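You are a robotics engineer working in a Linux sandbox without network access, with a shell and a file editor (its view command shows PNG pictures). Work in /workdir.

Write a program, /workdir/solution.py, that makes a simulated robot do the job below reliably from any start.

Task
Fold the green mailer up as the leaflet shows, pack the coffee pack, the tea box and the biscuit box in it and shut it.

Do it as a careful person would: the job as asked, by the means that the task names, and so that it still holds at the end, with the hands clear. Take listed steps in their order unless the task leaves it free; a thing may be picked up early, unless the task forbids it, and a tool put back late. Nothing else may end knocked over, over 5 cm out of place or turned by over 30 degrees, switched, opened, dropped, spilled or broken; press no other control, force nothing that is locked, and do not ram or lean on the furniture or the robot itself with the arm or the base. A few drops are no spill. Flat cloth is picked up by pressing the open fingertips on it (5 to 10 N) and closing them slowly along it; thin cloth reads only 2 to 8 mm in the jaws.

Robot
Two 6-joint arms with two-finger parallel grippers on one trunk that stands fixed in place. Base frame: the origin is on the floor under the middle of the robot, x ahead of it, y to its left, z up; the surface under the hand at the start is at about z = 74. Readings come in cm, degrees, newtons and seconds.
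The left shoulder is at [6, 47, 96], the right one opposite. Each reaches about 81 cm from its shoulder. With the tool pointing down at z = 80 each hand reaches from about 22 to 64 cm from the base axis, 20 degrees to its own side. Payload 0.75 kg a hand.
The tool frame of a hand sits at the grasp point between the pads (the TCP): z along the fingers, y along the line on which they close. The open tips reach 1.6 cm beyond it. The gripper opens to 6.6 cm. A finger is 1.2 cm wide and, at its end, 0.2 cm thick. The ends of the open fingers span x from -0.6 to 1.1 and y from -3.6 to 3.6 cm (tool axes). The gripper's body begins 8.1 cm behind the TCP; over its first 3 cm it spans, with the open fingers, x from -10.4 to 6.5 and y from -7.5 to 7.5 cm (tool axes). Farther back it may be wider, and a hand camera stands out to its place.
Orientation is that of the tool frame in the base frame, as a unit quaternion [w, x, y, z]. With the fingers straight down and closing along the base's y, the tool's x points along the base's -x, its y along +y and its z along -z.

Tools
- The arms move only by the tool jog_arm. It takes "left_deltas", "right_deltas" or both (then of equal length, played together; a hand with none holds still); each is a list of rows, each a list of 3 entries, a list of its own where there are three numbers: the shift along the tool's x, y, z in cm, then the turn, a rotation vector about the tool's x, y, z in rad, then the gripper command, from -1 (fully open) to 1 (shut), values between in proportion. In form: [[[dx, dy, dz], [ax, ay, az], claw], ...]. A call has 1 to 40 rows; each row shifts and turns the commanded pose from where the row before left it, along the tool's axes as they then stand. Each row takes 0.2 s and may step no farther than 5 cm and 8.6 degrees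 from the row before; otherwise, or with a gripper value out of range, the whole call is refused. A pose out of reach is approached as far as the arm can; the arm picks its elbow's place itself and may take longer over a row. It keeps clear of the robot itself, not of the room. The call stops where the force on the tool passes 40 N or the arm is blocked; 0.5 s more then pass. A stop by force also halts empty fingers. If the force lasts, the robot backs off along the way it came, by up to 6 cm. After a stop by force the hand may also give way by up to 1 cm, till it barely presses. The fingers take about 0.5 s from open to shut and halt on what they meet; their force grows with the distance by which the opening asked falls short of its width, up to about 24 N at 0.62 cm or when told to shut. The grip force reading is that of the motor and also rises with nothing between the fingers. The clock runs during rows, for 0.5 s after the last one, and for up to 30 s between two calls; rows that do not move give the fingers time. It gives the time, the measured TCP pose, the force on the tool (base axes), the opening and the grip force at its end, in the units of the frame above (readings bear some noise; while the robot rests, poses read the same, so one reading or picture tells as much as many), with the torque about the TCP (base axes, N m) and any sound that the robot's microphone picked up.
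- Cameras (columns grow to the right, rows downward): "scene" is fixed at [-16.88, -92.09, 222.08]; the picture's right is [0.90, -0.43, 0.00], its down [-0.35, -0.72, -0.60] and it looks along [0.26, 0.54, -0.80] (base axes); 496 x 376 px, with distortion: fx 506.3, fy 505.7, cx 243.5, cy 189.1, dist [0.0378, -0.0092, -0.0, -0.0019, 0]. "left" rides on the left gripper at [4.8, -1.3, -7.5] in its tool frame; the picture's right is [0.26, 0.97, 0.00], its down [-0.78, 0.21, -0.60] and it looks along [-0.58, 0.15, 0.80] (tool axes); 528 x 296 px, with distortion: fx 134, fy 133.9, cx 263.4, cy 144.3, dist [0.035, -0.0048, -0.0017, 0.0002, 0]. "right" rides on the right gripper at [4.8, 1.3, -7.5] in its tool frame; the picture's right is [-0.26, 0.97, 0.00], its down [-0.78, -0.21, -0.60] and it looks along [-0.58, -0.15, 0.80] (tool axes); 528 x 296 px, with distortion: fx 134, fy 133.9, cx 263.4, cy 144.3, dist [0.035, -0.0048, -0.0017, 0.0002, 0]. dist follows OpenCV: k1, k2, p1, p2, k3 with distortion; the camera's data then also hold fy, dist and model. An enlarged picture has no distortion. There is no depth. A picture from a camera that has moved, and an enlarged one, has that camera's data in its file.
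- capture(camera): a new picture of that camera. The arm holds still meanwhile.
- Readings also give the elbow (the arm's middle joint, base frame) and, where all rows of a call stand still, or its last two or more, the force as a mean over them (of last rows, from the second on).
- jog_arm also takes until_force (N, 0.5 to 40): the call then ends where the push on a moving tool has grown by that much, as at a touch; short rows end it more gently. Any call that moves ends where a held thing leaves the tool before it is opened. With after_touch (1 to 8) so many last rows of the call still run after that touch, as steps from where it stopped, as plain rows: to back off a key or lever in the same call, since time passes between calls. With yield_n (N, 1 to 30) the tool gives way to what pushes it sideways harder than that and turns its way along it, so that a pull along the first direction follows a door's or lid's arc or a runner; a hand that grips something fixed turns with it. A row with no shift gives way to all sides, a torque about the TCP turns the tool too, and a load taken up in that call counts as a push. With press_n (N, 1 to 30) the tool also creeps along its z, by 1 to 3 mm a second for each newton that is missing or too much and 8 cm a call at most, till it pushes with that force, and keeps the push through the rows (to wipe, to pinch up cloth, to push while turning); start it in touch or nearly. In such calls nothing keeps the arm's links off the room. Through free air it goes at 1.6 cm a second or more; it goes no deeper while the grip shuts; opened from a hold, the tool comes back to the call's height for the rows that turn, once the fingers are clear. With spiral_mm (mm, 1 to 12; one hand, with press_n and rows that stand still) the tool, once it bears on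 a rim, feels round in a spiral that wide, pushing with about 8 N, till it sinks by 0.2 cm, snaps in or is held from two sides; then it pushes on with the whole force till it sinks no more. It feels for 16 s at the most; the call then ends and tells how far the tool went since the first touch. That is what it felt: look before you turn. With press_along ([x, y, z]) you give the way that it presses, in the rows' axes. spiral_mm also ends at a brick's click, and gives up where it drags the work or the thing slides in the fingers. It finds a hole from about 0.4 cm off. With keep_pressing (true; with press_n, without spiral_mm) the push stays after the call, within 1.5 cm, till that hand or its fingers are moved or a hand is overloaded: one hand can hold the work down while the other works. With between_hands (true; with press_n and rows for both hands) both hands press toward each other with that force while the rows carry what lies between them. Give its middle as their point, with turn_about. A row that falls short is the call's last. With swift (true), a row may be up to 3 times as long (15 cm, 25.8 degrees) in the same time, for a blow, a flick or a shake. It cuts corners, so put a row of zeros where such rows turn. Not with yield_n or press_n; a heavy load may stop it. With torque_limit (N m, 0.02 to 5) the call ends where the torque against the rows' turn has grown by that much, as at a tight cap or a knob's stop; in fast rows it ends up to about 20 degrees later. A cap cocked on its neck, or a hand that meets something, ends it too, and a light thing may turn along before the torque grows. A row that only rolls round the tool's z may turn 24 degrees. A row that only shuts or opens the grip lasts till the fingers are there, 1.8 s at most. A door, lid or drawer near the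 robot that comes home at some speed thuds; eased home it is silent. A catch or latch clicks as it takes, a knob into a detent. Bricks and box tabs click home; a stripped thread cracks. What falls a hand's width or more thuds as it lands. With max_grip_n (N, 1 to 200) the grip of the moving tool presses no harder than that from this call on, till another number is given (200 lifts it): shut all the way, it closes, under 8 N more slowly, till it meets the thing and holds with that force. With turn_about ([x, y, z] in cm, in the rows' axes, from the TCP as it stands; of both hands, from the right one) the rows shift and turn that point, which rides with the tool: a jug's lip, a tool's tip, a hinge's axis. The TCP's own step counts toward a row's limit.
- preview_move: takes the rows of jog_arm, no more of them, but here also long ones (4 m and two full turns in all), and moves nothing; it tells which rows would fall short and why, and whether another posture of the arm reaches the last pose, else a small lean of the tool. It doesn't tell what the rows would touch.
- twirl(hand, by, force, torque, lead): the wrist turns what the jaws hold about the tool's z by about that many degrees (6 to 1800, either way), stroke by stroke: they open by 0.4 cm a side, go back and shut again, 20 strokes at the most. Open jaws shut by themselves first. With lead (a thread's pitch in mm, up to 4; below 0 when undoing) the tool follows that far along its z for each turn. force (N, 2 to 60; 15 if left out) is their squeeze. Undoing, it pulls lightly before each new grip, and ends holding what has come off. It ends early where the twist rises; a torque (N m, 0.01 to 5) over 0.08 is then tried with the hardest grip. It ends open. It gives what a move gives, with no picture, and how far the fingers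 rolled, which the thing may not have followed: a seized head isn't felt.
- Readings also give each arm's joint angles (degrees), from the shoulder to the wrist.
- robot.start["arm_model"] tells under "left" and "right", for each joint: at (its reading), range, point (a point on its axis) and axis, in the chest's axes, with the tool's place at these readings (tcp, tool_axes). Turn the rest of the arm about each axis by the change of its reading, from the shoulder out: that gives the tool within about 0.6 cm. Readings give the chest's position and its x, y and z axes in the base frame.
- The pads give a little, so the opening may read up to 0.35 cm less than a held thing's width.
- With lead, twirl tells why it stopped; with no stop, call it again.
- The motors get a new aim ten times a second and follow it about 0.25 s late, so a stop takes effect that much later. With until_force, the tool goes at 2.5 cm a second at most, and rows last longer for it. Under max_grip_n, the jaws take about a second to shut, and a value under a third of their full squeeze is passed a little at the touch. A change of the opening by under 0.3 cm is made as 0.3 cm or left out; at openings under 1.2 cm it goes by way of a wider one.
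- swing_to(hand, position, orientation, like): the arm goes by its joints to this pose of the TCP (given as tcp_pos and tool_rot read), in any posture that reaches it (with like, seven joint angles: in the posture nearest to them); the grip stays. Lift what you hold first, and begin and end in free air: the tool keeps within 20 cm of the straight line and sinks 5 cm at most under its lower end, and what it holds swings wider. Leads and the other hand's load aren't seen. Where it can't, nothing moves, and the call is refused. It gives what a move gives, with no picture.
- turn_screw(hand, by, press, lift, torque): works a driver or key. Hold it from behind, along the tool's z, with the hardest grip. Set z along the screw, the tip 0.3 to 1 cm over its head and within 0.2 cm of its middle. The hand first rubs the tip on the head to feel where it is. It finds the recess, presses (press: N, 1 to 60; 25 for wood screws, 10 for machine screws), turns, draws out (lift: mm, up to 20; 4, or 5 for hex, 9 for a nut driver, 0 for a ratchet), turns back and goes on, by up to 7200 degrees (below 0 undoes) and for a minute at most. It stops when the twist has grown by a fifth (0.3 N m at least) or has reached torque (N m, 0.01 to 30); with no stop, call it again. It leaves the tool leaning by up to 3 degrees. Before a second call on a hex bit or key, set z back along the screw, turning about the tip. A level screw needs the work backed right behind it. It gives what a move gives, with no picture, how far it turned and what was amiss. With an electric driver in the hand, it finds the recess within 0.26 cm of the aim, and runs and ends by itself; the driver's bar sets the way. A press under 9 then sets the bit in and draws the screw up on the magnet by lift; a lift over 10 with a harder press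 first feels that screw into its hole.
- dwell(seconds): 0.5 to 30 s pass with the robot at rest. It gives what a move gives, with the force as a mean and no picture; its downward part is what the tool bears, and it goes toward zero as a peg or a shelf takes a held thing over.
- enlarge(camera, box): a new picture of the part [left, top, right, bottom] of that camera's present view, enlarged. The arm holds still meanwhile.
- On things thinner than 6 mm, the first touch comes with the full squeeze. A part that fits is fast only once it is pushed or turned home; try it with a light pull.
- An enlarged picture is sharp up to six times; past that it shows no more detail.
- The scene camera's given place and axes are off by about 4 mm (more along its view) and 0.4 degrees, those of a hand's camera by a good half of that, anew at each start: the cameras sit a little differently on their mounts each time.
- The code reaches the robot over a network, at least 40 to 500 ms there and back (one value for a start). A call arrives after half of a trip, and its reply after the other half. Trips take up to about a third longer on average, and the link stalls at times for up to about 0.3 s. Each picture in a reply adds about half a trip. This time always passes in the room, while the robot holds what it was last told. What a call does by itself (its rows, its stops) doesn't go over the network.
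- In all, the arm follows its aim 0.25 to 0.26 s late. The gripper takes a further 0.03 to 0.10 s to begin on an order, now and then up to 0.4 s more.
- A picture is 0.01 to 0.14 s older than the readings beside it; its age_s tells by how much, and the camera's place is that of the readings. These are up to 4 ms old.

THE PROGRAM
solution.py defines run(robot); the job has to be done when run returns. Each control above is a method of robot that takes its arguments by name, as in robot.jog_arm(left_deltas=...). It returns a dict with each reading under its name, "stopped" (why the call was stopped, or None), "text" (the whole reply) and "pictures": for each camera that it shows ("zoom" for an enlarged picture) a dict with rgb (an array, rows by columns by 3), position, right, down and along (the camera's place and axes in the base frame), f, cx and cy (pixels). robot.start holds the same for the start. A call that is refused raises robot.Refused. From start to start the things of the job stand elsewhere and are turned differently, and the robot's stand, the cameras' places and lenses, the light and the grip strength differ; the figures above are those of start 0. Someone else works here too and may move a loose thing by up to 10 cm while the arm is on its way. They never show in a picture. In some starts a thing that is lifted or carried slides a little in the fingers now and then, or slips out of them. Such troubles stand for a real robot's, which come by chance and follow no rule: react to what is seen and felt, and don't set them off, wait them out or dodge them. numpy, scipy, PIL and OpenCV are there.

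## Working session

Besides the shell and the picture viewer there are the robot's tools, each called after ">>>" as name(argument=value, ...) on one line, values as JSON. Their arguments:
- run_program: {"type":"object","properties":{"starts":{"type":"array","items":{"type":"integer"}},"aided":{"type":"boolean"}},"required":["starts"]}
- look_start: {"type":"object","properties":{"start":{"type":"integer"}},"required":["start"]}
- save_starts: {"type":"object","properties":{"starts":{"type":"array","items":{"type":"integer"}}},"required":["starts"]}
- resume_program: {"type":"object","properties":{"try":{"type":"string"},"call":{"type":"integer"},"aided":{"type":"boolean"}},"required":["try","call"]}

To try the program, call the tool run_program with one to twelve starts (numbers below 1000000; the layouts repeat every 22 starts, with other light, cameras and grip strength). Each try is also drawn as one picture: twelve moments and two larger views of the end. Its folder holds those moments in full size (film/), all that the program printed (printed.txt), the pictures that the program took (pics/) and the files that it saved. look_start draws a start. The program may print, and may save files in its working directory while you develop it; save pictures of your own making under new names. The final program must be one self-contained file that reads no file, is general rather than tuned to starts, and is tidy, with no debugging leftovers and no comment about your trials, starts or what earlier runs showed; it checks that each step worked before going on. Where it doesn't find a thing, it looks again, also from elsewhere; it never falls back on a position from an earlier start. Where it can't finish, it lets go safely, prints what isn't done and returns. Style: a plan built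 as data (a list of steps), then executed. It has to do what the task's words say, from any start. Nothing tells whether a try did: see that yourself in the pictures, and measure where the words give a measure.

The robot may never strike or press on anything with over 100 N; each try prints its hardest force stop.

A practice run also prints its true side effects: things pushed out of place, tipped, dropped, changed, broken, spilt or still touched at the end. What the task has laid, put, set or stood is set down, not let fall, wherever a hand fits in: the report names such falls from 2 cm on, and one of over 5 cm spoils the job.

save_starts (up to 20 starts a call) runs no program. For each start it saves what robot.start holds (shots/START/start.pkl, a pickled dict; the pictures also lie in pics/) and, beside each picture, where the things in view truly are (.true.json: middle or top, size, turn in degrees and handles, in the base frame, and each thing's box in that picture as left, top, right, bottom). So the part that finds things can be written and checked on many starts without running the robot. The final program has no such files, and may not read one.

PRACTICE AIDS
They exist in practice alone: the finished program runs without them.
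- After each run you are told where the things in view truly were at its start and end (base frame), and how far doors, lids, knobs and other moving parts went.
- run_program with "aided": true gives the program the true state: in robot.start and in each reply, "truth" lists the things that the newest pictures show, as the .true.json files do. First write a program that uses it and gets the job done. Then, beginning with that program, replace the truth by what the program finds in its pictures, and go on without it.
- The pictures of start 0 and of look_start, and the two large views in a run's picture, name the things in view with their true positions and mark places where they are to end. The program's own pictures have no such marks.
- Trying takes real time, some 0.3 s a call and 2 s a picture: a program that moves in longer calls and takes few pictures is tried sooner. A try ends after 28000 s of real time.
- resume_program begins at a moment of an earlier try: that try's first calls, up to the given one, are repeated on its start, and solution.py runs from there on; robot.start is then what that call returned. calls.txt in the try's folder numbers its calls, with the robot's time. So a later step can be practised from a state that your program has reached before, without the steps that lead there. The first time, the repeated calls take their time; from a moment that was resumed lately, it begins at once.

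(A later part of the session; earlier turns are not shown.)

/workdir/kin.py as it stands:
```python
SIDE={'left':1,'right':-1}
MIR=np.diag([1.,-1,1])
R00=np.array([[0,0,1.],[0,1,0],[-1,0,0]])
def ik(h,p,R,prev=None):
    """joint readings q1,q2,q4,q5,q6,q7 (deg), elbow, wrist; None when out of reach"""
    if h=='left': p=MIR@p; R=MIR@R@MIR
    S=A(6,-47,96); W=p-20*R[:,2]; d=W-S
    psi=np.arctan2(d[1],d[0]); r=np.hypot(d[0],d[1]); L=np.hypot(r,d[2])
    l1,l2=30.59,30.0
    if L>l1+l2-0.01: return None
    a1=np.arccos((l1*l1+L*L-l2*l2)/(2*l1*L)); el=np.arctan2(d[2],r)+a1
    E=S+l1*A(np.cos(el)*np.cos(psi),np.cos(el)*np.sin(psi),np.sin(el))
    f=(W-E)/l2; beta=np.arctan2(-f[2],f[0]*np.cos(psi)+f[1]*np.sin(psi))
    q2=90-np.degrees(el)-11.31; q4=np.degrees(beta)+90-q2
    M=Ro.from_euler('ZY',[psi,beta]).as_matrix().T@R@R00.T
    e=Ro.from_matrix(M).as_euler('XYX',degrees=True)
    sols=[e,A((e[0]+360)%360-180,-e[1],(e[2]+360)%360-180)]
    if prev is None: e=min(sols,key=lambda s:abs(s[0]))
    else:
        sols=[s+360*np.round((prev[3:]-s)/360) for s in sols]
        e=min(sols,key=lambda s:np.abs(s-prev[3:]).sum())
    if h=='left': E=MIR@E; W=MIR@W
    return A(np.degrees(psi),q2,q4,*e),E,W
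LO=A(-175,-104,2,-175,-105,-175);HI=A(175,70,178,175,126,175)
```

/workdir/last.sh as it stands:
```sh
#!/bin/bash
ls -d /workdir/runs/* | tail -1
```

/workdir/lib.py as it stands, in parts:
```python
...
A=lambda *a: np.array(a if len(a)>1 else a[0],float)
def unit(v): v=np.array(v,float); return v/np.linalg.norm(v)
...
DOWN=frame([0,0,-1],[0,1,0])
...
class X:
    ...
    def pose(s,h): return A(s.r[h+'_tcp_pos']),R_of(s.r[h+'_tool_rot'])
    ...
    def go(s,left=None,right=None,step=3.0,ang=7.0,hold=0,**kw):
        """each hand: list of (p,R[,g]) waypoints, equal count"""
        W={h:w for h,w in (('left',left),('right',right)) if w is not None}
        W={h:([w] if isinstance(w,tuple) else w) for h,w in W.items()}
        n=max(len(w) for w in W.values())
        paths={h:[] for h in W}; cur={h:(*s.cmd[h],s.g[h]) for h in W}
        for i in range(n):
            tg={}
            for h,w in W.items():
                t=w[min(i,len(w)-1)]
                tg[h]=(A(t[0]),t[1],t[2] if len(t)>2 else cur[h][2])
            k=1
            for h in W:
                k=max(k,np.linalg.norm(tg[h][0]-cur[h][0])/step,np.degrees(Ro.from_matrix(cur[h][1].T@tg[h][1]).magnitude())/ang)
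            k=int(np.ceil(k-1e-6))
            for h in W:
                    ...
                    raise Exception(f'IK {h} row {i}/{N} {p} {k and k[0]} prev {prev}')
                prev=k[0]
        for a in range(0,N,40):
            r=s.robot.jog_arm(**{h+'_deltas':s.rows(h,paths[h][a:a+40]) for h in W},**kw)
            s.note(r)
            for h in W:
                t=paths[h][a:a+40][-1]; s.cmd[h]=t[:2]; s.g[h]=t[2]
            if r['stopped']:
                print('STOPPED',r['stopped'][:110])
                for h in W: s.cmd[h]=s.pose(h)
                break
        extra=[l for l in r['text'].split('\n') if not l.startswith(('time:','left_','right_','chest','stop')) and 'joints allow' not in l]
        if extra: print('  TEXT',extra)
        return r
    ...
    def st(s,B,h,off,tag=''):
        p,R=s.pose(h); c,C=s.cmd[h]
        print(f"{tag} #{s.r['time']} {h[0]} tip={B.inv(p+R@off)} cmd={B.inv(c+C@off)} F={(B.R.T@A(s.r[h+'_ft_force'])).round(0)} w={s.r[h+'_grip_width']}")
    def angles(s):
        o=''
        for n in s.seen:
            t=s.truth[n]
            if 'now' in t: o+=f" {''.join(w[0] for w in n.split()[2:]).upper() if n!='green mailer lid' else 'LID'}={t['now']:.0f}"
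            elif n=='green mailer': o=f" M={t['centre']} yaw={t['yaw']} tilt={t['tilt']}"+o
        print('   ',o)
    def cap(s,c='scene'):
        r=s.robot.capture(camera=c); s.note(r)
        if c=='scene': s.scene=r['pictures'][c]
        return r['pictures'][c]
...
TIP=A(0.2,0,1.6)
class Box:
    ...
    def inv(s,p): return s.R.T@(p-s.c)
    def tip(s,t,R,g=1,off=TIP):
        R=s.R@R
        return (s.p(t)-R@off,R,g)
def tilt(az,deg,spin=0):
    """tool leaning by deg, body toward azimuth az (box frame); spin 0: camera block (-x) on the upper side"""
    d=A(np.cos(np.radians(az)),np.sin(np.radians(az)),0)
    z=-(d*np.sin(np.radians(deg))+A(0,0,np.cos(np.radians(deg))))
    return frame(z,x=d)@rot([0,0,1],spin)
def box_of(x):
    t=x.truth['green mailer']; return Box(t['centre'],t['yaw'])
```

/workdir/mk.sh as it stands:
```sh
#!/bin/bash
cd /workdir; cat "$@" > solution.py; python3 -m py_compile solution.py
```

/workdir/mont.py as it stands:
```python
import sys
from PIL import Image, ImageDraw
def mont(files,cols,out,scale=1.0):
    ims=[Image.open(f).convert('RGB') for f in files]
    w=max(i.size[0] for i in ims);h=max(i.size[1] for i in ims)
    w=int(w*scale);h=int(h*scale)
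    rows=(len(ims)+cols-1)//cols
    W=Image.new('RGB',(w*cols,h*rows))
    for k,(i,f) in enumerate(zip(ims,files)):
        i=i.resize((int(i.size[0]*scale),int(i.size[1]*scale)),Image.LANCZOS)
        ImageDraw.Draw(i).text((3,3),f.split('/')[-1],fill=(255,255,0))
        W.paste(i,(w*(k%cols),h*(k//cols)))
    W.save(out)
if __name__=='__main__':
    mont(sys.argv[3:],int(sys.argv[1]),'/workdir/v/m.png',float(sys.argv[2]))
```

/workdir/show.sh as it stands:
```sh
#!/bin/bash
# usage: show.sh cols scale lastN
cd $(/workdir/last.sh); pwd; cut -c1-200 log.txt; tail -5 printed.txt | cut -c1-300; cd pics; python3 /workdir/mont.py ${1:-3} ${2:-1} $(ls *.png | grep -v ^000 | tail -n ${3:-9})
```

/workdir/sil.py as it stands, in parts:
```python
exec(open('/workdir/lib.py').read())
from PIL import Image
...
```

```bash
/workdir/show.sh 3 1 9
```

```text
/workdir/runs/006_start5
     M=[28.8, 5.4, 74.1] yaw=-80.0 tilt=0 RIW=0 RWT=0 ROW=0 RBE=0 RFE=-0 LIW=0 LWT=0 RLW=0 LOW=0 LBE=0 LFE=-0
 #7.9 l tip=[ 0.33 -3.46  0.24] cmd=[-0.  -3.  -1.2] F=[-5. 10. 18.] w=0.0
 #11.1 r tip=[  0.35 -25.48   2.94] cmd=[ -0. -26.   2.] F=[ 2. -0.  3.] w=6.61
STOPPED stopped in row 10 (right hand): the force on the tool changed by as much as was asked; the commanded pose now 
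 #13.7 r tip=[ -0.02 -25.69   0.46] cmd=[ -0.02 -25.69   0.46] F=[-2. -1.  7.] w=6.54
 #14.9 r tip=[ -0.02 -25.7    0.44] cmd=[ -0.   -26.    -0.24] F=[-7.  0. 10.] w=6.5
STOPPED stopped in row 6 (right hand): the force on the tool passed its limit at 40 N (the readings are from after the
 #16.9 r tip=[  0.29 -25.33   0.52] cmd=[  0.29 -25.33   0.52] F=[ 2.  1. -0.] w=6.61
 #16.9 l tip=[ 0.36 -3.61  0.29] cmd=[-0.  -3.  -1.2] F=[ 1. -2.  2.] w=0.0
 #18.9 r tip=[  0.15 -23.26   0.5 ] cmd=[  0.   -23.    -0.04] F=[-4. -6. 10.] w=6.57
 #18.9 l tip=[ 0.41 -3.58  0.3 ] cmd=[-0.  -3.  -1.2] F=[ 2. -0.  2.] w=0.0
 #20.1 r tip=[  0.17 -22.92   0.5 ] cmd=[  0.   -22.5   -0.04] F=[-4. -6.  8.] w=6.57
 #20.1 l tip=[ 0.42 -3.56  0.3 ] cmd=[-0.  -3.  -1.2] F=[ 1. -1.  2.] w=0.0
 #21.3 r tip=[  0.12 -22.4    0.53] cmd=[ -0.   -22.    -0.04] F=[-3. -6.  8.] w=6.57
 #21.3 l tip=[ 0.43 -3.56  0.3 ] cmd=[-0.  -3.  -1.2] F=[ 1. -0.  3.] w=0.0
 #22.5 r tip=[  0.18 -21.89   0.51] cmd=[ -0.   -21.5   -0.04] F=[-4. -6.  7.] w=6.57
 #22.5 l tip=[ 0.42 -3.55  0.3 ] cmd=[-0.  -3.  -1.2] F=[ 0. -1.  2.] w=0.0
     M=[28.9, 7.4, 74.2] yaw=-82.0 tilt=0 RIW=-0 RWT=0 ROW=0 BW=-0 FW=0 RBE=0 RFE=0 LOW=0 LID=0 RLW=0 LBE=0
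 #24.2 r tip=[ -0.16 -21.8    0.52] cmd=[ -0.   -21.5    0.96] F=[ 0.  1. -1.] w=6.57
 #24.2 l tip=[ 0.42 -3.54  0.3 ] cmd=[-0.  -3.  -1.2] F=[ 1. -1.  1.] w=0.0
     M=[28.9, 7.5, 74.1] yaw=-82.0 tilt=0 RIW=-0 RWT=0 ROW=0 BW=-0 FW=0 RBE=0 RFE=0 LOW=0 LID=0 RLW=0 LBE=0
 #25.8 r tip=[ -0.35 -21.89   0.66] cmd=[ -0.   -21.5    1.66] F=[ 2.  0. -5.] w=6.61
 #25.8 l tip=[ 0.41 -3.54  0.3 ] cmd=[-0.  -3.  -1.2] F=[ 1. -1.  0.] w=0.0
     M=[28.9, 7.5, 74.1] yaw=-82.0 tilt=0 RIW=-0 RWT=0 ROW=0 BW=-0 FW=0 RBE=0 RFE=0 LOW=0 LID=0 RLW=0 LBE=0
 #27.3 r tip=[ -0.32 -21.68   1.48] cmd=[  0.   -21.3    2.46] F=[ 3.  1. -5.] w=6.61
 #27.3 l tip=[ 0.41 -3.54  0.3 ] cmd=[-0.  -3.  -1.2] F=[ 0. -1.  0.] w=0.0
     M=[28.9, 7.5, 74.1] yaw=-82.0 tilt=0 RIW=-0 RWT=0 ROW=0 BW=-0 FW=0 RBE=0 RFE=0 LOW=0 LID=0 RLW=0 LBE=0
 #29.0 r tip=[ -0.38 -21.51   2.46] cmd=[  0.   -21.     3.46] F=[ 1. -0. -6.] w=6.61
 #29.0 l tip=[ 0.41 -3.54  0.3 ] cmd=[-0.  -3.  -1.2] F=[ 1. -1. -1.] w=0.0
     M=[28.9, 7.5, 74.1] yaw=-82.0 tilt=0 RIW=-0 RWT=0 ROW=0 BW=-0 FW=0 RBE=0 RFE=0 LOW=0 LID=0 RLW=0 LBE=0
 #30.8 r tip=[ -0.68 -20.54   3.34] cmd=[ -0.   -20.     4.46] F=[-1. -1. -5.] w=6.61
 #30.8 l tip=[ 0.4  -3.54  0.3 ] cmd=[-0.  -3.  -1.2] F=[-0. -1.  0.] w=0.0
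     M=[28.9, 7.5, 74.1] yaw=-82.0 tilt=0 RIW=-0 RWT=0 ROW=0 BW=-0 FW=0 RBE=0 RFE=0 LOW=0 LID=0 RLW=0 LBE=0
```

View /workdir/v/m.png

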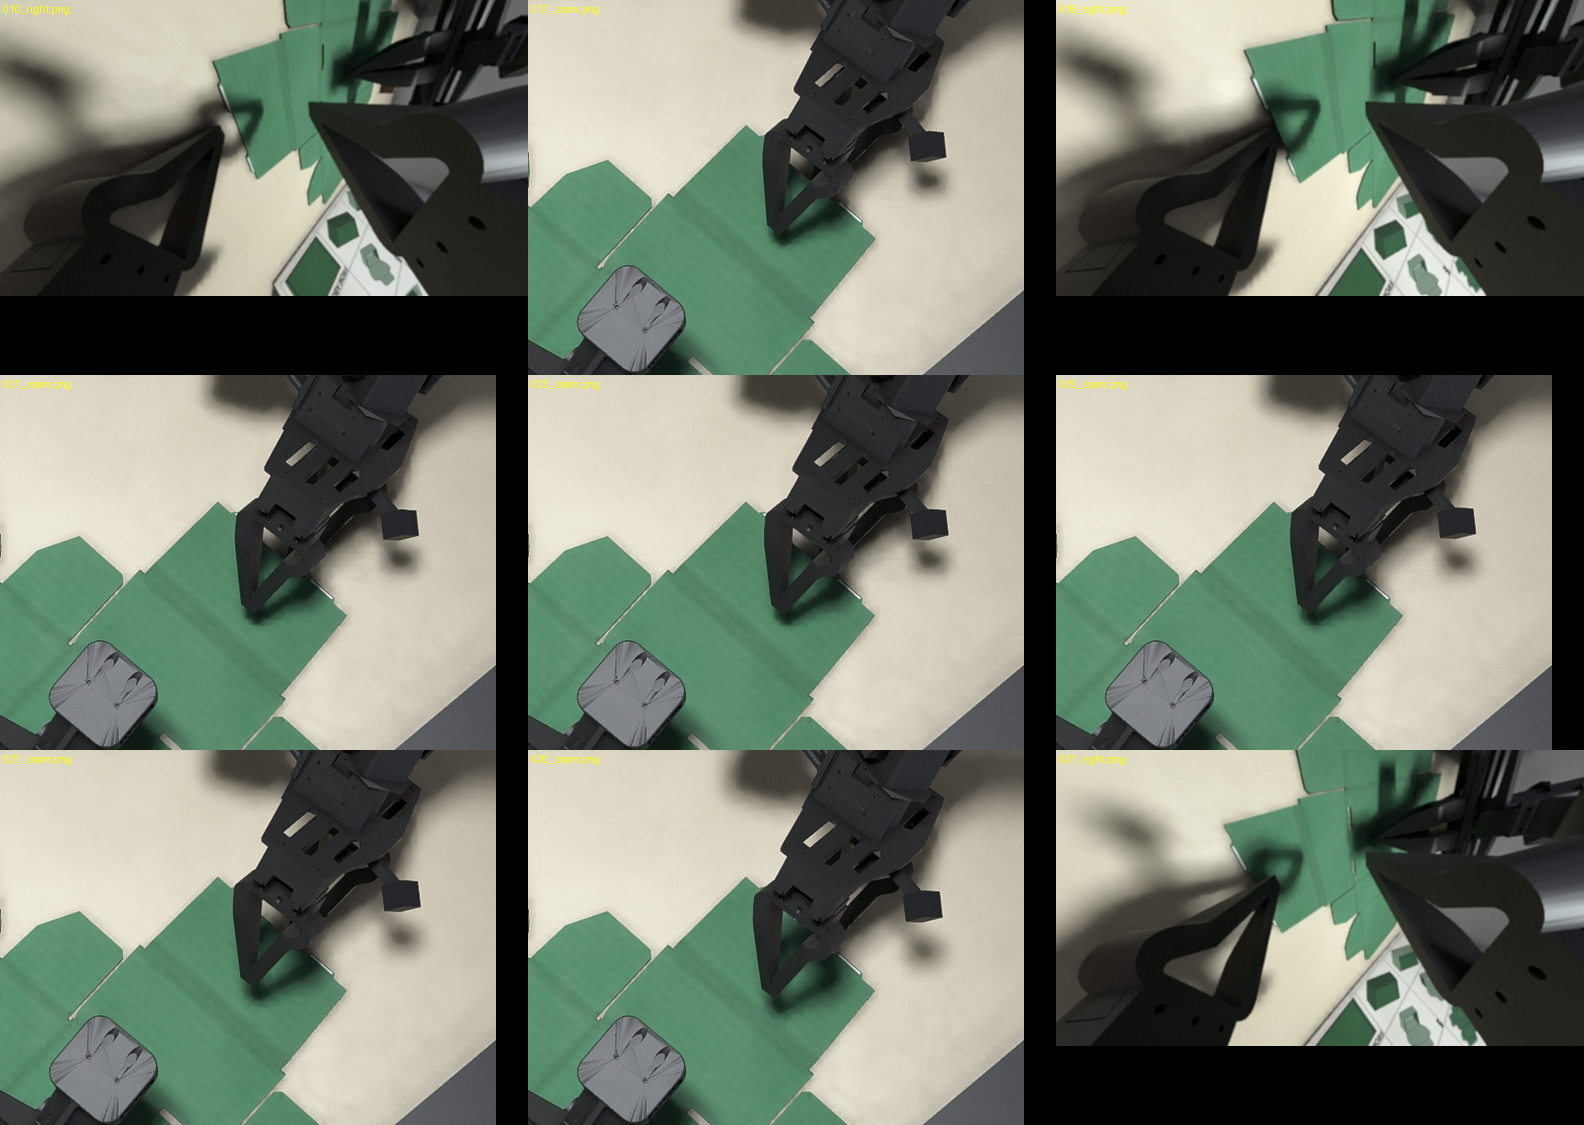

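```bash
cd /workdir; sed -i "s/r\['stopped'\]\[:110\]/r['stopped']/" lib.py
python3 - <<'EOF'
s=open('/workdir/lib.py').read()
s=s.replace("""                for h in W: s.cmd[h]=s.pose(h)
""","""                for h in (W if 'as was asked' in r['stopped'] else s.cmd): s.cmd[h]=s.pose(h)
""")
open('/workdir/lib.py','w').write(s)
EOF
cat > e.py <<'EOF'
def run(robot):
    x=X(robot)
    x.go(left=([25,42,108],DOWN),right=([35,-30,100],DOWN,1))
    x.cap(); x.angles()
    B=box_of(x)
    RL=tilt(90,25)
    x.go(left=[B.tip([0,-3,15],RL),B.tip([0,-3,3],RL),B.tip([0,-3,-1.2],RL)],hold=3); x.st(B,'left',TIP)
    RR=tilt(-90,55,90); O=A(0.2,-3.4,1.6)
    T=lambda v,z,R=RR:B.tip([0,v,z],R,-1,O)
    x.go(right=[T(-25.5,10),T(-25.5,2)],hold=3); x.st(B,'right',O)
    r=x.go(right=T(-25.5,-2),step=0.3,until_force=4); x.st(B,'right',O);x.st(B,'left',TIP)
    zc=B.inv(x.pose('right')[0]+x.pose('right')[1]@O)[2]
    for v in (-25,-24.5,-24,-23.5,-23,-22.5,-22,-21.5):
        x.go(right=T(v,zc-0.2),step=0.25,hold=1); x.st(B,'right',O); x.st(B,'left',TIP)
    x.angles(); x.cap('right')
    for v,z in ((-21.5,0.5),(-21.5,1.2),(-21.3,2),(-21,3),(-20,4)):
        x.go(right=T(v,zc+z),step=0.5,hold=2); x.st(B,'right',O); x.st(B,'left',TIP)
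        x.cap('right'); x.angles()
EOF
./mk.sh lib.py kin.py e.py
```

```text
(no output)
```

>>> run_program(starts=[5], aided=true)

```text
start 5: the program ran to its end; ended at 32 s after 24 calls; force stops 0; side effects: welcome is still touched; picture: runs/007_start5/film.png
truly, at the start (base frame, cm): green mailer middle [28.8, 5.4, 74.1], turned -80.0 degrees; coffee pack middle [33.4, 35.1, 75.6], turned -163.0 degrees; green mailer inside top [29.2, 5.5, 74.3], turned -80.0 degrees; tea box middle [45.6, 30.5, 75.5], turned -164.0 degrees; biscuit box middle [27.5, -37.1, 75.3], turned -123.0 degrees; green mailer right outer wall middle [31.1, -7.9, 74.1], turned to 0.0 degrees (shut 90.0, open 0.0); green mailer right back ear middle [40.0, -5.6, 74.1], turned to 0.0 degrees (shut 90.0, open 0.0); green mailer right wall top middle [31.7, -11.3, 74.1], turned to 0.0 degrees (shut 90.0, open 0.0); green mailer right inner wall middle [32.3, -14.7, 74.1], turned to 0.0 degrees (shut 90.0, open 0.0); green mailer right front ear middle [22.0, -8.7, 74.1], turned to -0.0 degrees (shut 90.0, open 0.0); green mailer back wall middle [38.0, 7.0, 74.1], turned to -0.0 degrees (shut 90.0, open 0.0); green mailer right lid wing middle [49.1, -2.8, 74.1], turned to 0.0 degrees (shut 90.0, open 0.0); green mailer front wall middle [19.7, 3.9, 74.1], turned to 0.0 degrees (shut 90.0, open 0.0); green mailer left back ear middle [35.7, 19.5, 74.1], turned to 0.0 degrees (shut 90.0, open 0.0); green mailer lid middle [47.0, 8.5, 74.1], turned to -0.0 degrees (shut 90.0, open 0.0); green mailer left inner wall middle [25.4, 25.5, 74.1], turned to 0.0 degrees (shut 90.0, open 0.0)
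truly, at the end (base frame, cm): green mailer middle [28.8, 7.6, 74.1], turned -83.0 degrees; coffee pack middle [33.4, 35.1, 75.6], turned -163.0 degrees; tea box middle [45.6, 30.5, 75.5], turned -164.0 degrees; biscuit box middle [27.5, -37.1, 75.3], turned -123.0 degrees; green mailer right inner wall middle [31.3, -12.7, 74.2], turned to -0.0 degrees (shut 90.0, open 0.0); green mailer right wall top middle [30.9, -9.2, 74.2], turned to 0.0 degrees (shut 90.0, open 0.0); green mailer right outer wall middle [30.4, -5.8, 74.2], turned to 0.0 degrees (shut 90.0, open 0.0); green mailer back wall middle [38.1, 8.7, 74.1], turned to -0.0 degrees (shut 90.0, open 0.0); green mailer front wall middle [19.6, 6.5, 74.2], turned to 0.1 degrees (shut 90.0, open 0.0); green mailer right back ear middle [39.5, -3.9, 74.2], turned to 0.0 degrees (shut 90.0, open 0.0); green mailer right front ear middle [21.2, -6.1, 74.2], turned to 0.0 degrees (shut 90.0, open 0.0); green mailer left outer wall middle [27.3, 21.0, 74.1], turned to -0.0 degrees (shut 90.0, open 0.0); green mailer lid middle [47.2, 9.8, 74.1], turned to 0.0 degrees (shut 90.0, open 0.0); green mailer right lid wing middle [48.6, -1.7, 74.2], turned to 0.0 degrees (shut 90.0, open 0.0); green mailer left back ear middle [36.5, 21.4, 74.2], turned to 0.0 degrees (shut 90.0, open 0.0); green mailer left front ear middle [18.2, 19.2, 74.2], turned to 0.0 degrees (shut 90.0, open 0.0)
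truly, parts that move: green mailer right outer wall turns from 90 (shut) to 0 (open) degrees: 0 at the start, 0 to 0 on the way, 0 at the end; green mailer right back ear turns from 90 (shut) to 0 (open) degrees: 0 at the start, 0 to 0 on the way, 0 at the end; green mailer right wall top turns from 90 (shut) to 0 (open) degrees: 0 at the start, 0 to 0 on the way, 0 at the end; green mailer right inner wall turns from 90 (shut) to 0 (open) degrees: 0 at the start, 0 to 0 on the way, -0 at the end; green mailer right front ear turns from 90 (shut) to 0 (open) degrees: -0 at the start, -0 to -0 on the way, 0 at the end; green mailer back wall turns from 90 (shut) to 0 (open) degrees: -0 at the start, -0 to -0 on the way, -0 at the end; green mailer right lid wing turns from 90 (shut) to 0 (open) degrees: 0 at the start, 0 to 0 on the way, 0 at the end; green mailer front wall turns from 90 (shut) to 0 (open) degrees: 0 at the start, 0 to 0.1 on the way, 0.1 at the end
```

```bash
/workdir/show.sh 3 1 6; grep STOP $(/workdir/last.sh)/log.txt
```

```text
/workdir/runs/007_start5
     M=[28.8, 5.4, 74.1] yaw=-80.0 tilt=0 RIW=0 RWT=0 ROW=0 RBE=0 RFE=-0 LIW=0 LWT=0 RLW=0 LOW=0 LBE=0 LFE=-0
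 #7.9 l tip=[ 0.32 -3.47  0.25] cmd=[-0.  -3.  -1.2] F=[-5.  9. 17.] w=0.0
 #11.3 r tip=[ -0.11 -25.13   2.69] cmd=[  0.  -25.5   2. ] F=[-3. -1.  3.] w=6.61
STOPPED stopped in row 10 (right hand): the force on the tool changed by as much as was asked; the commanded pose now lies on the row's line, as far along as the tool got
 #13.9 r tip=[ -0.12 -25.19   0.45] cmd=[ -0.12 -25.19   0.45] F=[-2. -1.  6.] w=6.5
 #13.9 l tip=[ 0.36 -3.6   0.28] cmd=[-0.  -3.  -1.2] F=[ 1. -2.  3.] w=0.0
 #15.2 r tip=[ -0.12 -25.15   0.42] cmd=[  0.   -25.     0.25] F=[-8. -7. 11.] w=6.46
 #15.2 l tip=[ 0.36 -3.6   0.28] cmd=[-0.  -3.  -1.2] F=[ 2. -4.  1.] w=0.0
 #16.4 r tip=[ -0.08 -25.08   0.47] cmd=[ -0.   -24.5    0.25] F=[ -7. -13.  15.] w=6.5
 #16.4 l tip=[ 0.37 -3.59  0.28] cmd=[-0.  -3.  -1.2] F=[ 1. -3.  1.] w=0.0
 #17.6 r tip=[  0.14 -24.38   0.49] cmd=[ -0.   -24.     0.25] F=[-4. -5.  5.] w=6.61
 #17.6 l tip=[ 0.36 -3.6   0.29] cmd=[-0.  -3.  -1.2] F=[ 0. -1.  2.] w=0.0
 #18.8 r tip=[  0.27 -24.08   0.49] cmd=[  0.   -23.5    0.25] F=[-4. -7.  5.] w=6.61
 #18.8 l tip=[ 0.38 -3.58  0.3 ] cmd=[-0.  -3.  -1.2] F=[ 1. -0.  3.] w=0.0
 #20.0 r tip=[  0.3  -23.49   0.52] cmd=[  0.   -23.     0.25] F=[-5. -7.  4.] w=6.61
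 #20.0 l tip=[ 0.41 -3.57  0.3 ] cmd=[-0.  -3.  -1.2] F=[1. 0. 3.] w=0.0
 #21.2 r tip=[  0.2  -22.94   0.51] cmd=[  0.   -22.5    0.25] F=[-4. -4.  4.] w=6.61
 #21.2 l tip=[ 0.42 -3.56  0.3 ] cmd=[-0.  -3.  -1.2] F=[ 2. -1.  2.] w=0.0
 #22.4 r tip=[  0.16 -22.47   0.52] cmd=[ -0.   -22.     0.25] F=[-4. -5.  4.] w=6.61
 #22.4 l tip=[ 0.42 -3.56  0.3 ] cmd=[-0.  -3.  -1.2] F=[ 1. -0.  2.] w=0.0
 #23.6 r tip=[  0.22 -21.89   0.52] cmd=[ -0.   -21.5    0.25] F=[-4. -3.  4.] w=6.61
 #23.6 l tip=[ 0.42 -3.56  0.27] cmd=[-0.  -3.  -1.2] F=[ 1. -1.  1.] w=0.0
     M=[28.9, 7.5, 74.1] yaw=-83.0 tilt=0 RIW=-0 RWT=0 ROW=0 BW=-0 FW=0 RBE=0 RFE=0 LOW=0 LID=0 RLW=0 LBE=0
 #25.1 r tip=[  0.04 -21.77   0.52] cmd=[ -0.   -21.5    0.95] F=[ 1. -1. -1.] w=6.57
 #25.1 l tip=[ 0.41 -3.56  0.27] cmd=[-0.  -3.  -1.2] F=[ 0. -0.  1.] w=0.0
     M=[28.8, 7.6, 74.2] yaw=-83.0 tilt=0 RIW=-0 RWT=0 ROW=0 BW=-0 FW=0 RBE=0 RFE=0 LOW=-0 LID=0 RLW=0 LBE=0
 #26.7 r tip=[ -0.02 -21.75   0.89] cmd=[ -0.   -21.5    1.65] F=[ 4.  2. -5.] w=6.61
 #26.7 l tip=[ 0.4  -3.56  0.27] cmd=[-0.  -3.  -1.2] F=[-0.  0.  2.] w=0.0
     M=[28.8, 7.6, 74.1] yaw=-83.0 tilt=0 RIW=-0 RWT=0 ROW=0 BW=-0 FW=0 RBE=0 RFE=0 LOW=-0 LID=0 RLW=0 LBE=0
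 #28.3 r tip=[  0.01 -21.55   1.74] cmd=[  0.   -21.3    2.45] F=[ 5.  1. -6.] w=6.61
 #28.3 l tip=[ 0.4  -3.56  0.27] cmd=[-0.  -3.  -1.2] F=[-0.  0.  0.] w=0.0
     M=[28.8, 7.6, 74.1] yaw=-83.0 tilt=0 RIW=-0 RWT=0 ROW=0 BW=-0 FW=0 RBE=0 RFE=0 LOW=-0 LID=0 RLW=0 LBE=0
 #30.1 r tip=[ -0.02 -21.15   2.74] cmd=[  0.   -21.     3.45] F=[ 4.  1. -5.] w=6.61
 #30.1 l tip=[ 0.4  -3.56  0.27] cmd=[-0.  -3.  -1.2] F=[-0. -0.  2.] w=0.0
     M=[28.8, 7.6, 74.1] yaw=-83.0 tilt=0 RIW=-0 RWT=0 ROW=0 BW=-0 FW=0 RBE=0 RFE=0 LOW=-0 LID=0 RLW=0 LBE=0
 #31.8 r tip=[ -0.36 -20.39   3.49] cmd=[ -0.   -20.     4.45] F=[ 0. -0. -5.] w=6.61
 #31.8 l tip=[ 0.4  -3.56  0.27] cmd=[-0.  -3.  -1.2] F=[ 1. -0.  1.] w=0.0
     M=[28.8, 7.6, 74.1] yaw=-83.0 tilt=0 RIW=-0 RWT=0 ROW=0 BW=-0 FW=0 RBE=0 RFE=0 LOW=-0 LID=0 RLW=0 LBE=0
STOPPED stopped in row 10 (right hand): the force on the tool changed by as much as was asked; the commanded pose now lies on the row's line, as far along as the tool got
```

View /workdir/v/m.png

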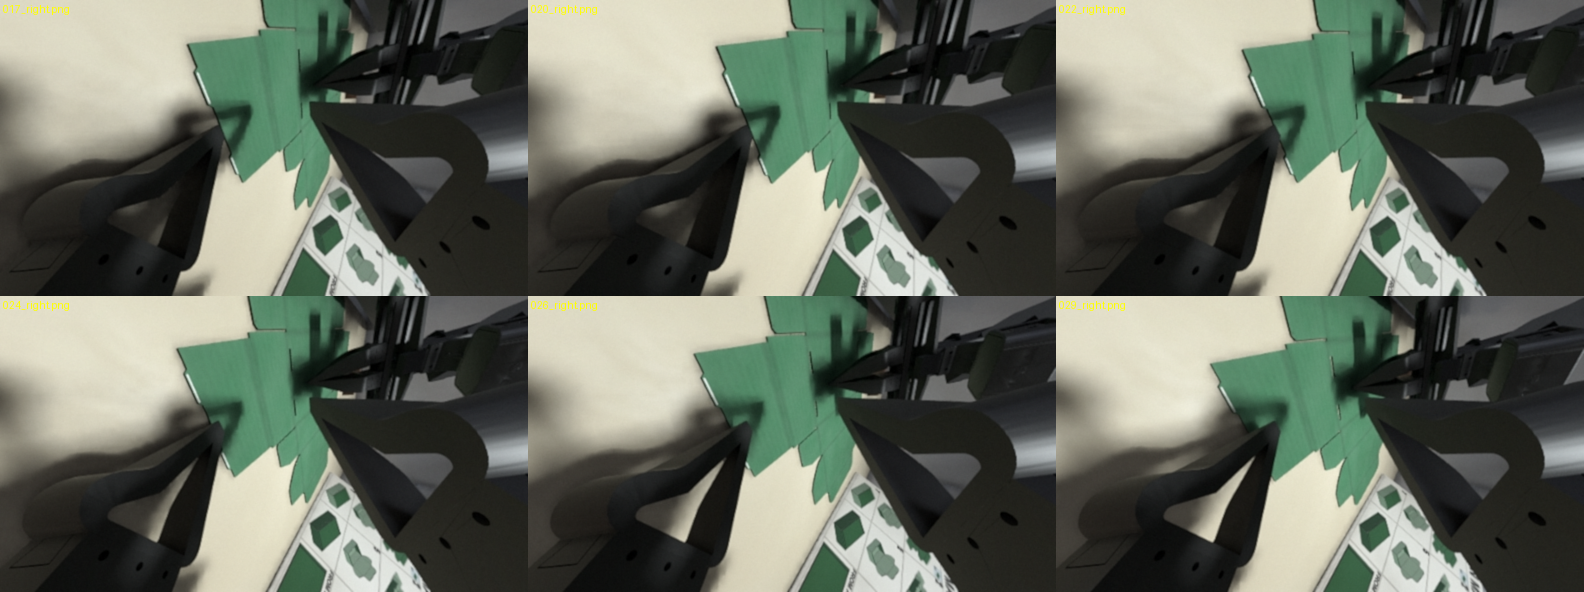

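```bash
cd /workdir; python3 - <<'EOF'
s=open('/workdir/lib.py').read()
s=s.replace("""                for h in (W if 'as was asked' in r['stopped'] else s.cmd): s.cmd[h]=s.pose(h)
""","""                for h in s.cmd:
                    m=s.pose(h)
                    if h in W and "row's line" in r['stopped']:
                        k=int(r['stopped'].split('row ')[1].split()[0].strip(':'))+a
                        p0=(paths[h][k-2] if k>1 else start[h])[0]; p1,R1,_=paths[h][k-1]
                        if np.linalg.norm(p1-p0)>1e-6:
                            d=unit(p1-p0); m=(p0+d*((m[0]-p0)@d),R1)
                    s.cmd[h]=m
""")
s=s.replace("        for i in range(n):\n            tg={}","        start=cur\n        for i in range(n):\n            tg={}")
open('/workdir/lib.py','w').write(s)
EOF
cat > e.py <<'EOF'
def run(robot):
    x=X(robot)
    x.go(left=([25,42,108],DOWN),right=([35,-30,100],DOWN,1))
    x.cap(); x.angles()
    B=box_of(x)
    RL=tilt(90,25)
    HL=B.tip([0,-3,-1.2],RL)
    x.go(left=[B.tip([0,-3,15],RL),B.tip([0,-3,3],RL),HL],hold=3); x.st(B,'left',TIP)
    RR=tilt(-90,55,90); O=A(0.2,-3.4,1.6)
    T=lambda v,z,R=RR:B.tip([0,v,z],R,-1,O)
    x.go(right=[T(-25.5,10),T(-25.5,2)],hold=3); x.st(B,'right',O);x.st(B,'left',TIP)
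    r=x.go(right=T(-25.5,-2),step=0.3,until_force=4); x.st(B,'right',O);x.st(B,'left',TIP)
    zc=B.inv(x.pose('right')[0]+x.pose('right')[1]@O)[2]
    x.go(left=HL,hold=2); x.st(B,'right',O);x.st(B,'left',TIP)
    for v in (-25,-24.5,-24,-23.5,-23,-22.5,-22):
        x.go(right=T(v,zc-0.1),step=0.25,hold=1); x.st(B,'right',O); x.st(B,'left',TIP)
    x.cap('right');x.angles()
    for v,z in ((-22,0.5),(-21.8,1.2),(-21.5,2),(-21,3),(-20,4)):
        x.go(right=T(v,zc+z),step=0.5,hold=2); x.st(B,'right',O); x.st(B,'left',TIP)
        x.cap('right'); x.angles()
EOF
./mk.sh lib.py kin.py e.py
```

```text
(no output)
```

>>> run_program(starts=[5], aided=true)

```text
start 5: the program ran to its end; ended at 32 s after 24 calls; force stops 0; side effects: welcome is still touched; picture: runs/008_start5/film.png
truly, at the start (base frame, cm): green mailer middle [28.8, 5.4, 74.1], turned -80.0 degrees; coffee pack middle [33.4, 35.1, 75.6], turned -163.0 degrees; green mailer inside top [29.2, 5.5, 74.3], turned -80.0 degrees; tea box middle [45.6, 30.5, 75.5], turned -164.0 degrees; biscuit box middle [27.5, -37.1, 75.3], turned -123.0 degrees; green mailer right outer wall middle [31.1, -7.9, 74.1], turned to 0.0 degrees (shut 90.0, open 0.0); green mailer right back ear middle [40.0, -5.6, 74.1], turned to 0.0 degrees (shut 90.0, open 0.0); green mailer right wall top middle [31.7, -11.3, 74.1], turned to 0.0 degrees (shut 90.0, open 0.0); green mailer right inner wall middle [32.3, -14.7, 74.1], turned to 0.0 degrees (shut 90.0, open 0.0); green mailer right front ear middle [22.0, -8.7, 74.1], turned to -0.0 degrees (shut 90.0, open 0.0); green mailer back wall middle [38.0, 7.0, 74.1], turned to -0.0 degrees (shut 90.0, open 0.0); green mailer right lid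 wing middle [49.1, -2.8, 74.1], turned to 0.0 degrees (shut 90.0, open 0.0); green mailer front wall middle [19.7, 3.9, 74.1], turned to 0.0 degrees (shut 90.0, open 0.0); green mailer left back ear middle [35.7, 19.5, 74.1], turned to 0.0 degrees (shut 90.0, open 0.0); green mailer lid middle [47.0, 8.5, 74.1], turned to -0.0 degrees (shut 90.0, open 0.0); green mailer left inner wall middle [25.4, 25.5, 74.1], turned to 0.0 degrees (shut 90.0, open 0.0)
truly, at the end (base frame, cm): green mailer middle [29.0, 6.4, 74.1], turned -81.0 degrees; coffee pack middle [33.4, 35.1, 75.6], turned -163.0 degrees; green mailer inside top [29.4, 6.4, 74.3], turned -81.0 degrees; tea box middle [45.6, 30.5, 75.5], turned -164.0 degrees; biscuit box middle [27.5, -37.1, 75.3], turned -123.0 degrees; green mailer right inner wall middle [32.3, -13.8, 74.2], turned to 0.6 degrees (shut 90.0, open 0.0); green mailer right wall top middle [31.8, -10.4, 74.2], turned to 0.8 degrees (shut 90.0, open 0.0); green mailer right outer wall middle [31.2, -7.0, 74.1], turned to 0.0 degrees (shut 90.0, open 0.0); green mailer back wall middle [38.2, 7.9, 74.1], turned to 0.0 degrees (shut 90.0, open 0.0); green mailer front wall middle [19.9, 4.9, 74.2], turned to 0.1 degrees (shut 90.0, open 0.0); green mailer right front ear middle [22.0, -7.7, 74.2], turned to 0.1 degrees (shut 90.0, open 0.0); green mailer right back ear middle [40.1, -4.7, 74.2], turned to 0.2 degrees (shut 90.0, open 0.0); green mailer left outer wall middle [26.9, 19.7, 74.1], turned to 0.0 degrees (shut 90.0, open 0.0); green mailer lid middle [47.2, 9.3, 74.2], turned to -0.0 degrees (shut 90.0, open 0.0); green mailer left back ear middle [36.0, 20.4, 74.2], turned to 0.0 degrees (shut 90.0, open 0.0); green mailer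 left front ear middle [17.9, 17.4, 74.2], turned to -0.0 degrees (shut 90.0, open 0.0)
truly, parts that move: green mailer right outer wall turns from 90 (shut) to 0 (open) degrees: 0 at the start, 0 to 0.1 on the way, 0 at the end; green mailer right back ear turns from 90 (shut) to 0 (open) degrees: 0 at the start, 0 to 0.2 on the way, 0.2 at the end; green mailer right wall top turns from 90 (shut) to 0 (open) degrees: 0 at the start, 0 to 2.7 on the way, 0.8 at the end; green mailer right inner wall turns from 90 (shut) to 0 (open) degrees: 0 at the start, 0 to 3.2 on the way, 0.6 at the end; green mailer right front ear turns from 90 (shut) to 0 (open) degrees: -0 at the start, -0 to 0.1 on the way, 0.1 at the end; green mailer back wall turns from 90 (shut) to 0 (open) degrees: -0 at the start, -0 to -0 on the way, 0 at the end; green mailer right lid wing turns from 90 (shut) to 0 (open) degrees: 0 at the start, 0 to 0 on the way, 0 at the end; green mailer front wall turns from 90 (shut) to 0 (open) degrees: 0 at the start, 0 to 0.1 on the way, 0.1 at the end
```

```bash
/workdir/show.sh 3 1 6
```

```text
/workdir/runs/008_start5
     M=[28.8, 5.4, 74.1] yaw=-80.0 tilt=0 RIW=0 RWT=0 ROW=0 RBE=0 RFE=-0 LIW=0 LWT=0 RLW=0 LOW=0 LBE=0 LFE=-0
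 #8.0 l tip=[ 0.31 -3.46  0.23] cmd=[-0.  -3.  -1.2] F=[-5. 10. 18.] w=0.0
 #11.5 r tip=[ -0.11 -25.13   2.69] cmd=[  0.  -25.5   2. ] F=[-4. -1.  4.] w=6.61
 #11.5 l tip=[ 0.37 -3.56  0.24] cmd=[-0.  -3.  -1.2] F=[-4.  8. 17.] w=0.0
STOPPED stopped in row 10 (right hand): the force on the tool changed by as much as was asked; the commanded pose now lies on the row's line, as far along as the tool got
 #14.1 r tip=[ -0.13 -25.21   0.43] cmd=[  0.   -25.5    0.44] F=[-1. -2.  6.] w=6.5
 #14.1 l tip=[ 0.35 -3.63  0.26] cmd=[ 0.35 -3.63  0.26] F=[ 1. -2.  3.] w=0.0
 #15.3 r tip=[ -0.12 -25.19   0.45] cmd=[  0.   -25.5    0.44] F=[-4. -0.  4.] w=6.54
 #15.3 l tip=[ 0.36 -3.68  0.28] cmd=[-0.  -3.  -1.2] F=[-2.  3.  9.] w=0.0
 #16.7 r tip=[ -0.08 -25.09   0.47] cmd=[  0.   -25.     0.33] F=[ -6. -10.  10.] w=6.54
 #16.7 l tip=[ 0.37 -3.67  0.27] cmd=[-0.  -3.  -1.2] F=[-1.  2. 11.] w=0.0
 #17.9 r tip=[  0.07 -24.62   0.47] cmd=[ -0.   -24.5    0.33] F=[-4. -7.  7.] w=6.57
 #17.9 l tip=[ 0.35 -3.68  0.27] cmd=[-0.  -3.  -1.2] F=[-1.  2. 12.] w=0.0
 #19.1 r tip=[  0.14 -24.42   0.47] cmd=[ -0.   -24.     0.33] F=[ -5. -13.   8.] w=6.57
 #19.1 l tip=[ 0.37 -3.67  0.27] cmd=[-0.  -3.  -1.2] F=[-0.  4. 13.] w=0.0
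 #20.3 r tip=[  0.36 -24.41   0.5 ] cmd=[  0.   -23.5    0.33] F=[ -5. -18.  11.] w=6.57
 #20.3 l tip=[ 0.41 -3.65  0.25] cmd=[-0.  -3.  -1.2] F=[-1.  7. 17.] w=0.0
 #21.5 r tip=[  0.55 -24.14   0.51] cmd=[  0.   -23.     0.33] F=[ -4. -18.   9.] w=6.61
 #21.5 l tip=[ 0.45 -3.6   0.27] cmd=[-0.  -3.  -1.2] F=[-1.  9. 16.] w=0.0
 #22.8 r tip=[  0.63 -23.7    0.5 ] cmd=[  0.   -22.5    0.33] F=[ -3. -22.   7.] w=6.61
 #22.8 l tip=[ 0.5  -3.56  0.28] cmd=[-0.  -3.  -1.2] F=[-4. 13. 24.] w=0.0
 #23.9 r tip=[  0.72 -23.31   0.52] cmd=[ -0.   -22.     0.33] F=[ -4. -20.   8.] w=6.61
 #23.9 l tip=[ 0.52 -3.54  0.29] cmd=[-0.  -3.  -1.2] F=[-0.  9. 15.] w=0.0
     M=[29.0, 6.1, 74.1] yaw=-81.0 tilt=0 RIW=0 RWT=-0 ROW=0 BW=0 FW=0 RBE=0 RFE=0 LOW=0 LID=0 LBE=0 LFE=-0
 #25.5 r tip=[  0.64 -23.08   0.51] cmd=[ -0.   -22.     0.93] F=[  1. -14.   2.] w=6.61
 #25.5 l tip=[ 0.53 -3.52  0.27] cmd=[-0.  -3.  -1.2] F=[-1.  7. 15.] w=0.0
     M=[29.0, 6.3, 74.1] yaw=-81.0 tilt=0 RIW=0 RWT=-0 ROW=0 BW=0 FW=0 RBE=0 RFE=0 LOW=0 LID=-0 LBE=0 LFE=-0
 #27.2 r tip=[  0.34 -23.03   0.54] cmd=[  0.   -21.8    1.63] F=[  3. -13.  -4.] w=6.61
 #27.2 l tip=[ 0.52 -3.5   0.25] cmd=[-0.  -3.  -1.2] F=[-1.  8. 16.] w=0.0
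     M=[29.0, 6.3, 74.1] yaw=-81.0 tilt=0 RIW=0 RWT=-0 ROW=0 BW=0 FW=0 RBE=0 RFE=0 LOW=0 LID=-0 LBE=0 LFE=-0
 #28.7 r tip=[  0.3  -22.96   1.19] cmd=[ -0.   -21.5    2.43] F=[  4. -18.  -4.] w=6.61
 #28.7 l tip=[ 0.53 -3.49  0.24] cmd=[-0.  -3.  -1.2] F=[-2.  8. 17.] w=0.0
     M=[29.0, 6.3, 74.1] yaw=-81.0 tilt=0 RIW=3 RWT=3 ROW=0 BW=0 FW=0 RBE=0 RFE=0 LOW=0 LID=-0 LBE=0 LFE=-0
 #30.5 r tip=[ -0.4  -21.11   2.53] cmd=[  0.   -21.     3.43] F=[ 1. -0. -5.] w=6.61
 #30.5 l tip=[ 0.54 -3.52  0.25] cmd=[-0.  -3.  -1.2] F=[-0.  6. 13.] w=0.0
     M=[29.0, 6.4, 74.1] yaw=-81.0 tilt=0 RIW=1 RWT=1 ROW=0 BW=0 FW=0 RFE=0 RBE=0 LOW=0 LID=-0 LBE=0 LFE=-0
 #32.2 r tip=[ -0.59 -20.12   3.49] cmd=[ -0.   -20.     4.43] F=[-0. -1. -4.] w=6.61
 #32.2 l tip=[ 0.54 -3.52  0.25] cmd=[-0.  -3.  -1.2] F=[ 0.  6. 14.] w=0.0
     M=[29.0, 6.4, 74.1] yaw=-81.0 tilt=0 RIW=1 RWT=1 ROW=0 BW=0 FW=0 RFE=0 RBE=0 LOW=0 LID=-0 LBE=0 LFE=-0
```

View /workdir/v/m.png

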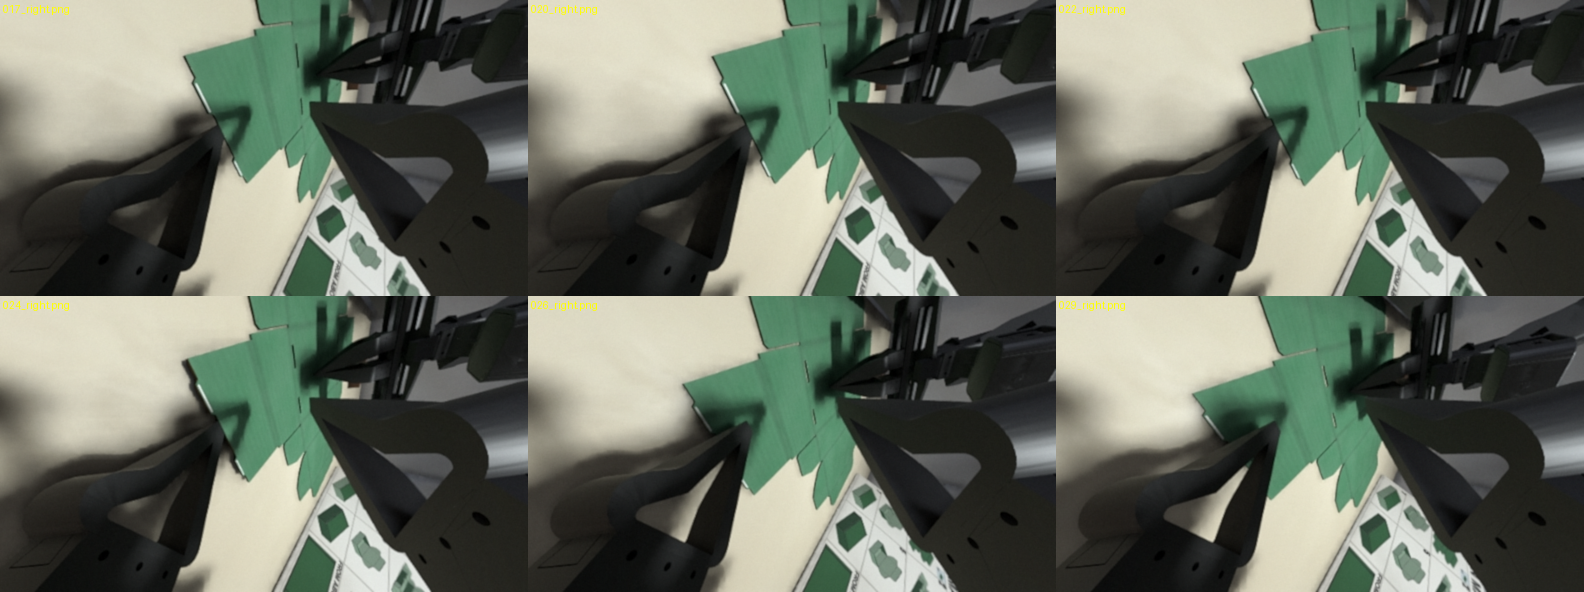

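```bash
cd /workdir; cat > e.py <<'EOF'
def run(robot):
    x=X(robot)
    x.go(left=([25,42,108],DOWN),right=([35,-30,100],DOWN,1))
    x.cap(); x.angles()
    B=box_of(x)
    RL=tilt(90,25)
    HL=B.tip([0,0,-1.3],RL)
    RR=tilt(-90,40,90); O=A(0.2,-3.4,1.6)
    T=lambda v,z,R=RR:B.tip([0,v,z],R,-1,O)
    x.go(right=[T(-25.5,10),T(-25.5,2)],left=[B.tip([0,0,15],RL),B.tip([0,0,3],RL)],hold=3)
    r=x.go(right=T(-25.5,-2),step=0.3,until_force=4); x.st(B,'right',O)
    zc=B.inv(x.pose('right')[0]+x.pose('right')[1]@O)[2]
    x.go(left=HL,hold=2); x.st(B,'left',TIP)
    for v in (-24.5,-23.5,-22.8):
        x.go(right=T(v,zc+0.1),step=0.25,hold=1); x.st(B,'right',O)
    x.cap('right');x.angles()
    for v,z in ((-22.8,1.2),(-22.8,1.6),(-22.7,2.0),(-22.6,2.4),(-22.5,2.8),(-23.5,1),(-23.5,0.2),(-21.5,0.2),(-20.5,1.5),(-19,4)):
        x.go(right=T(v,zc+z),step=0.4,hold=1); x.st(B,'right',O)
        x.cap('right'); x.angles()
EOF
./mk.sh lib.py kin.py e.py
```

```text
(no output)
```

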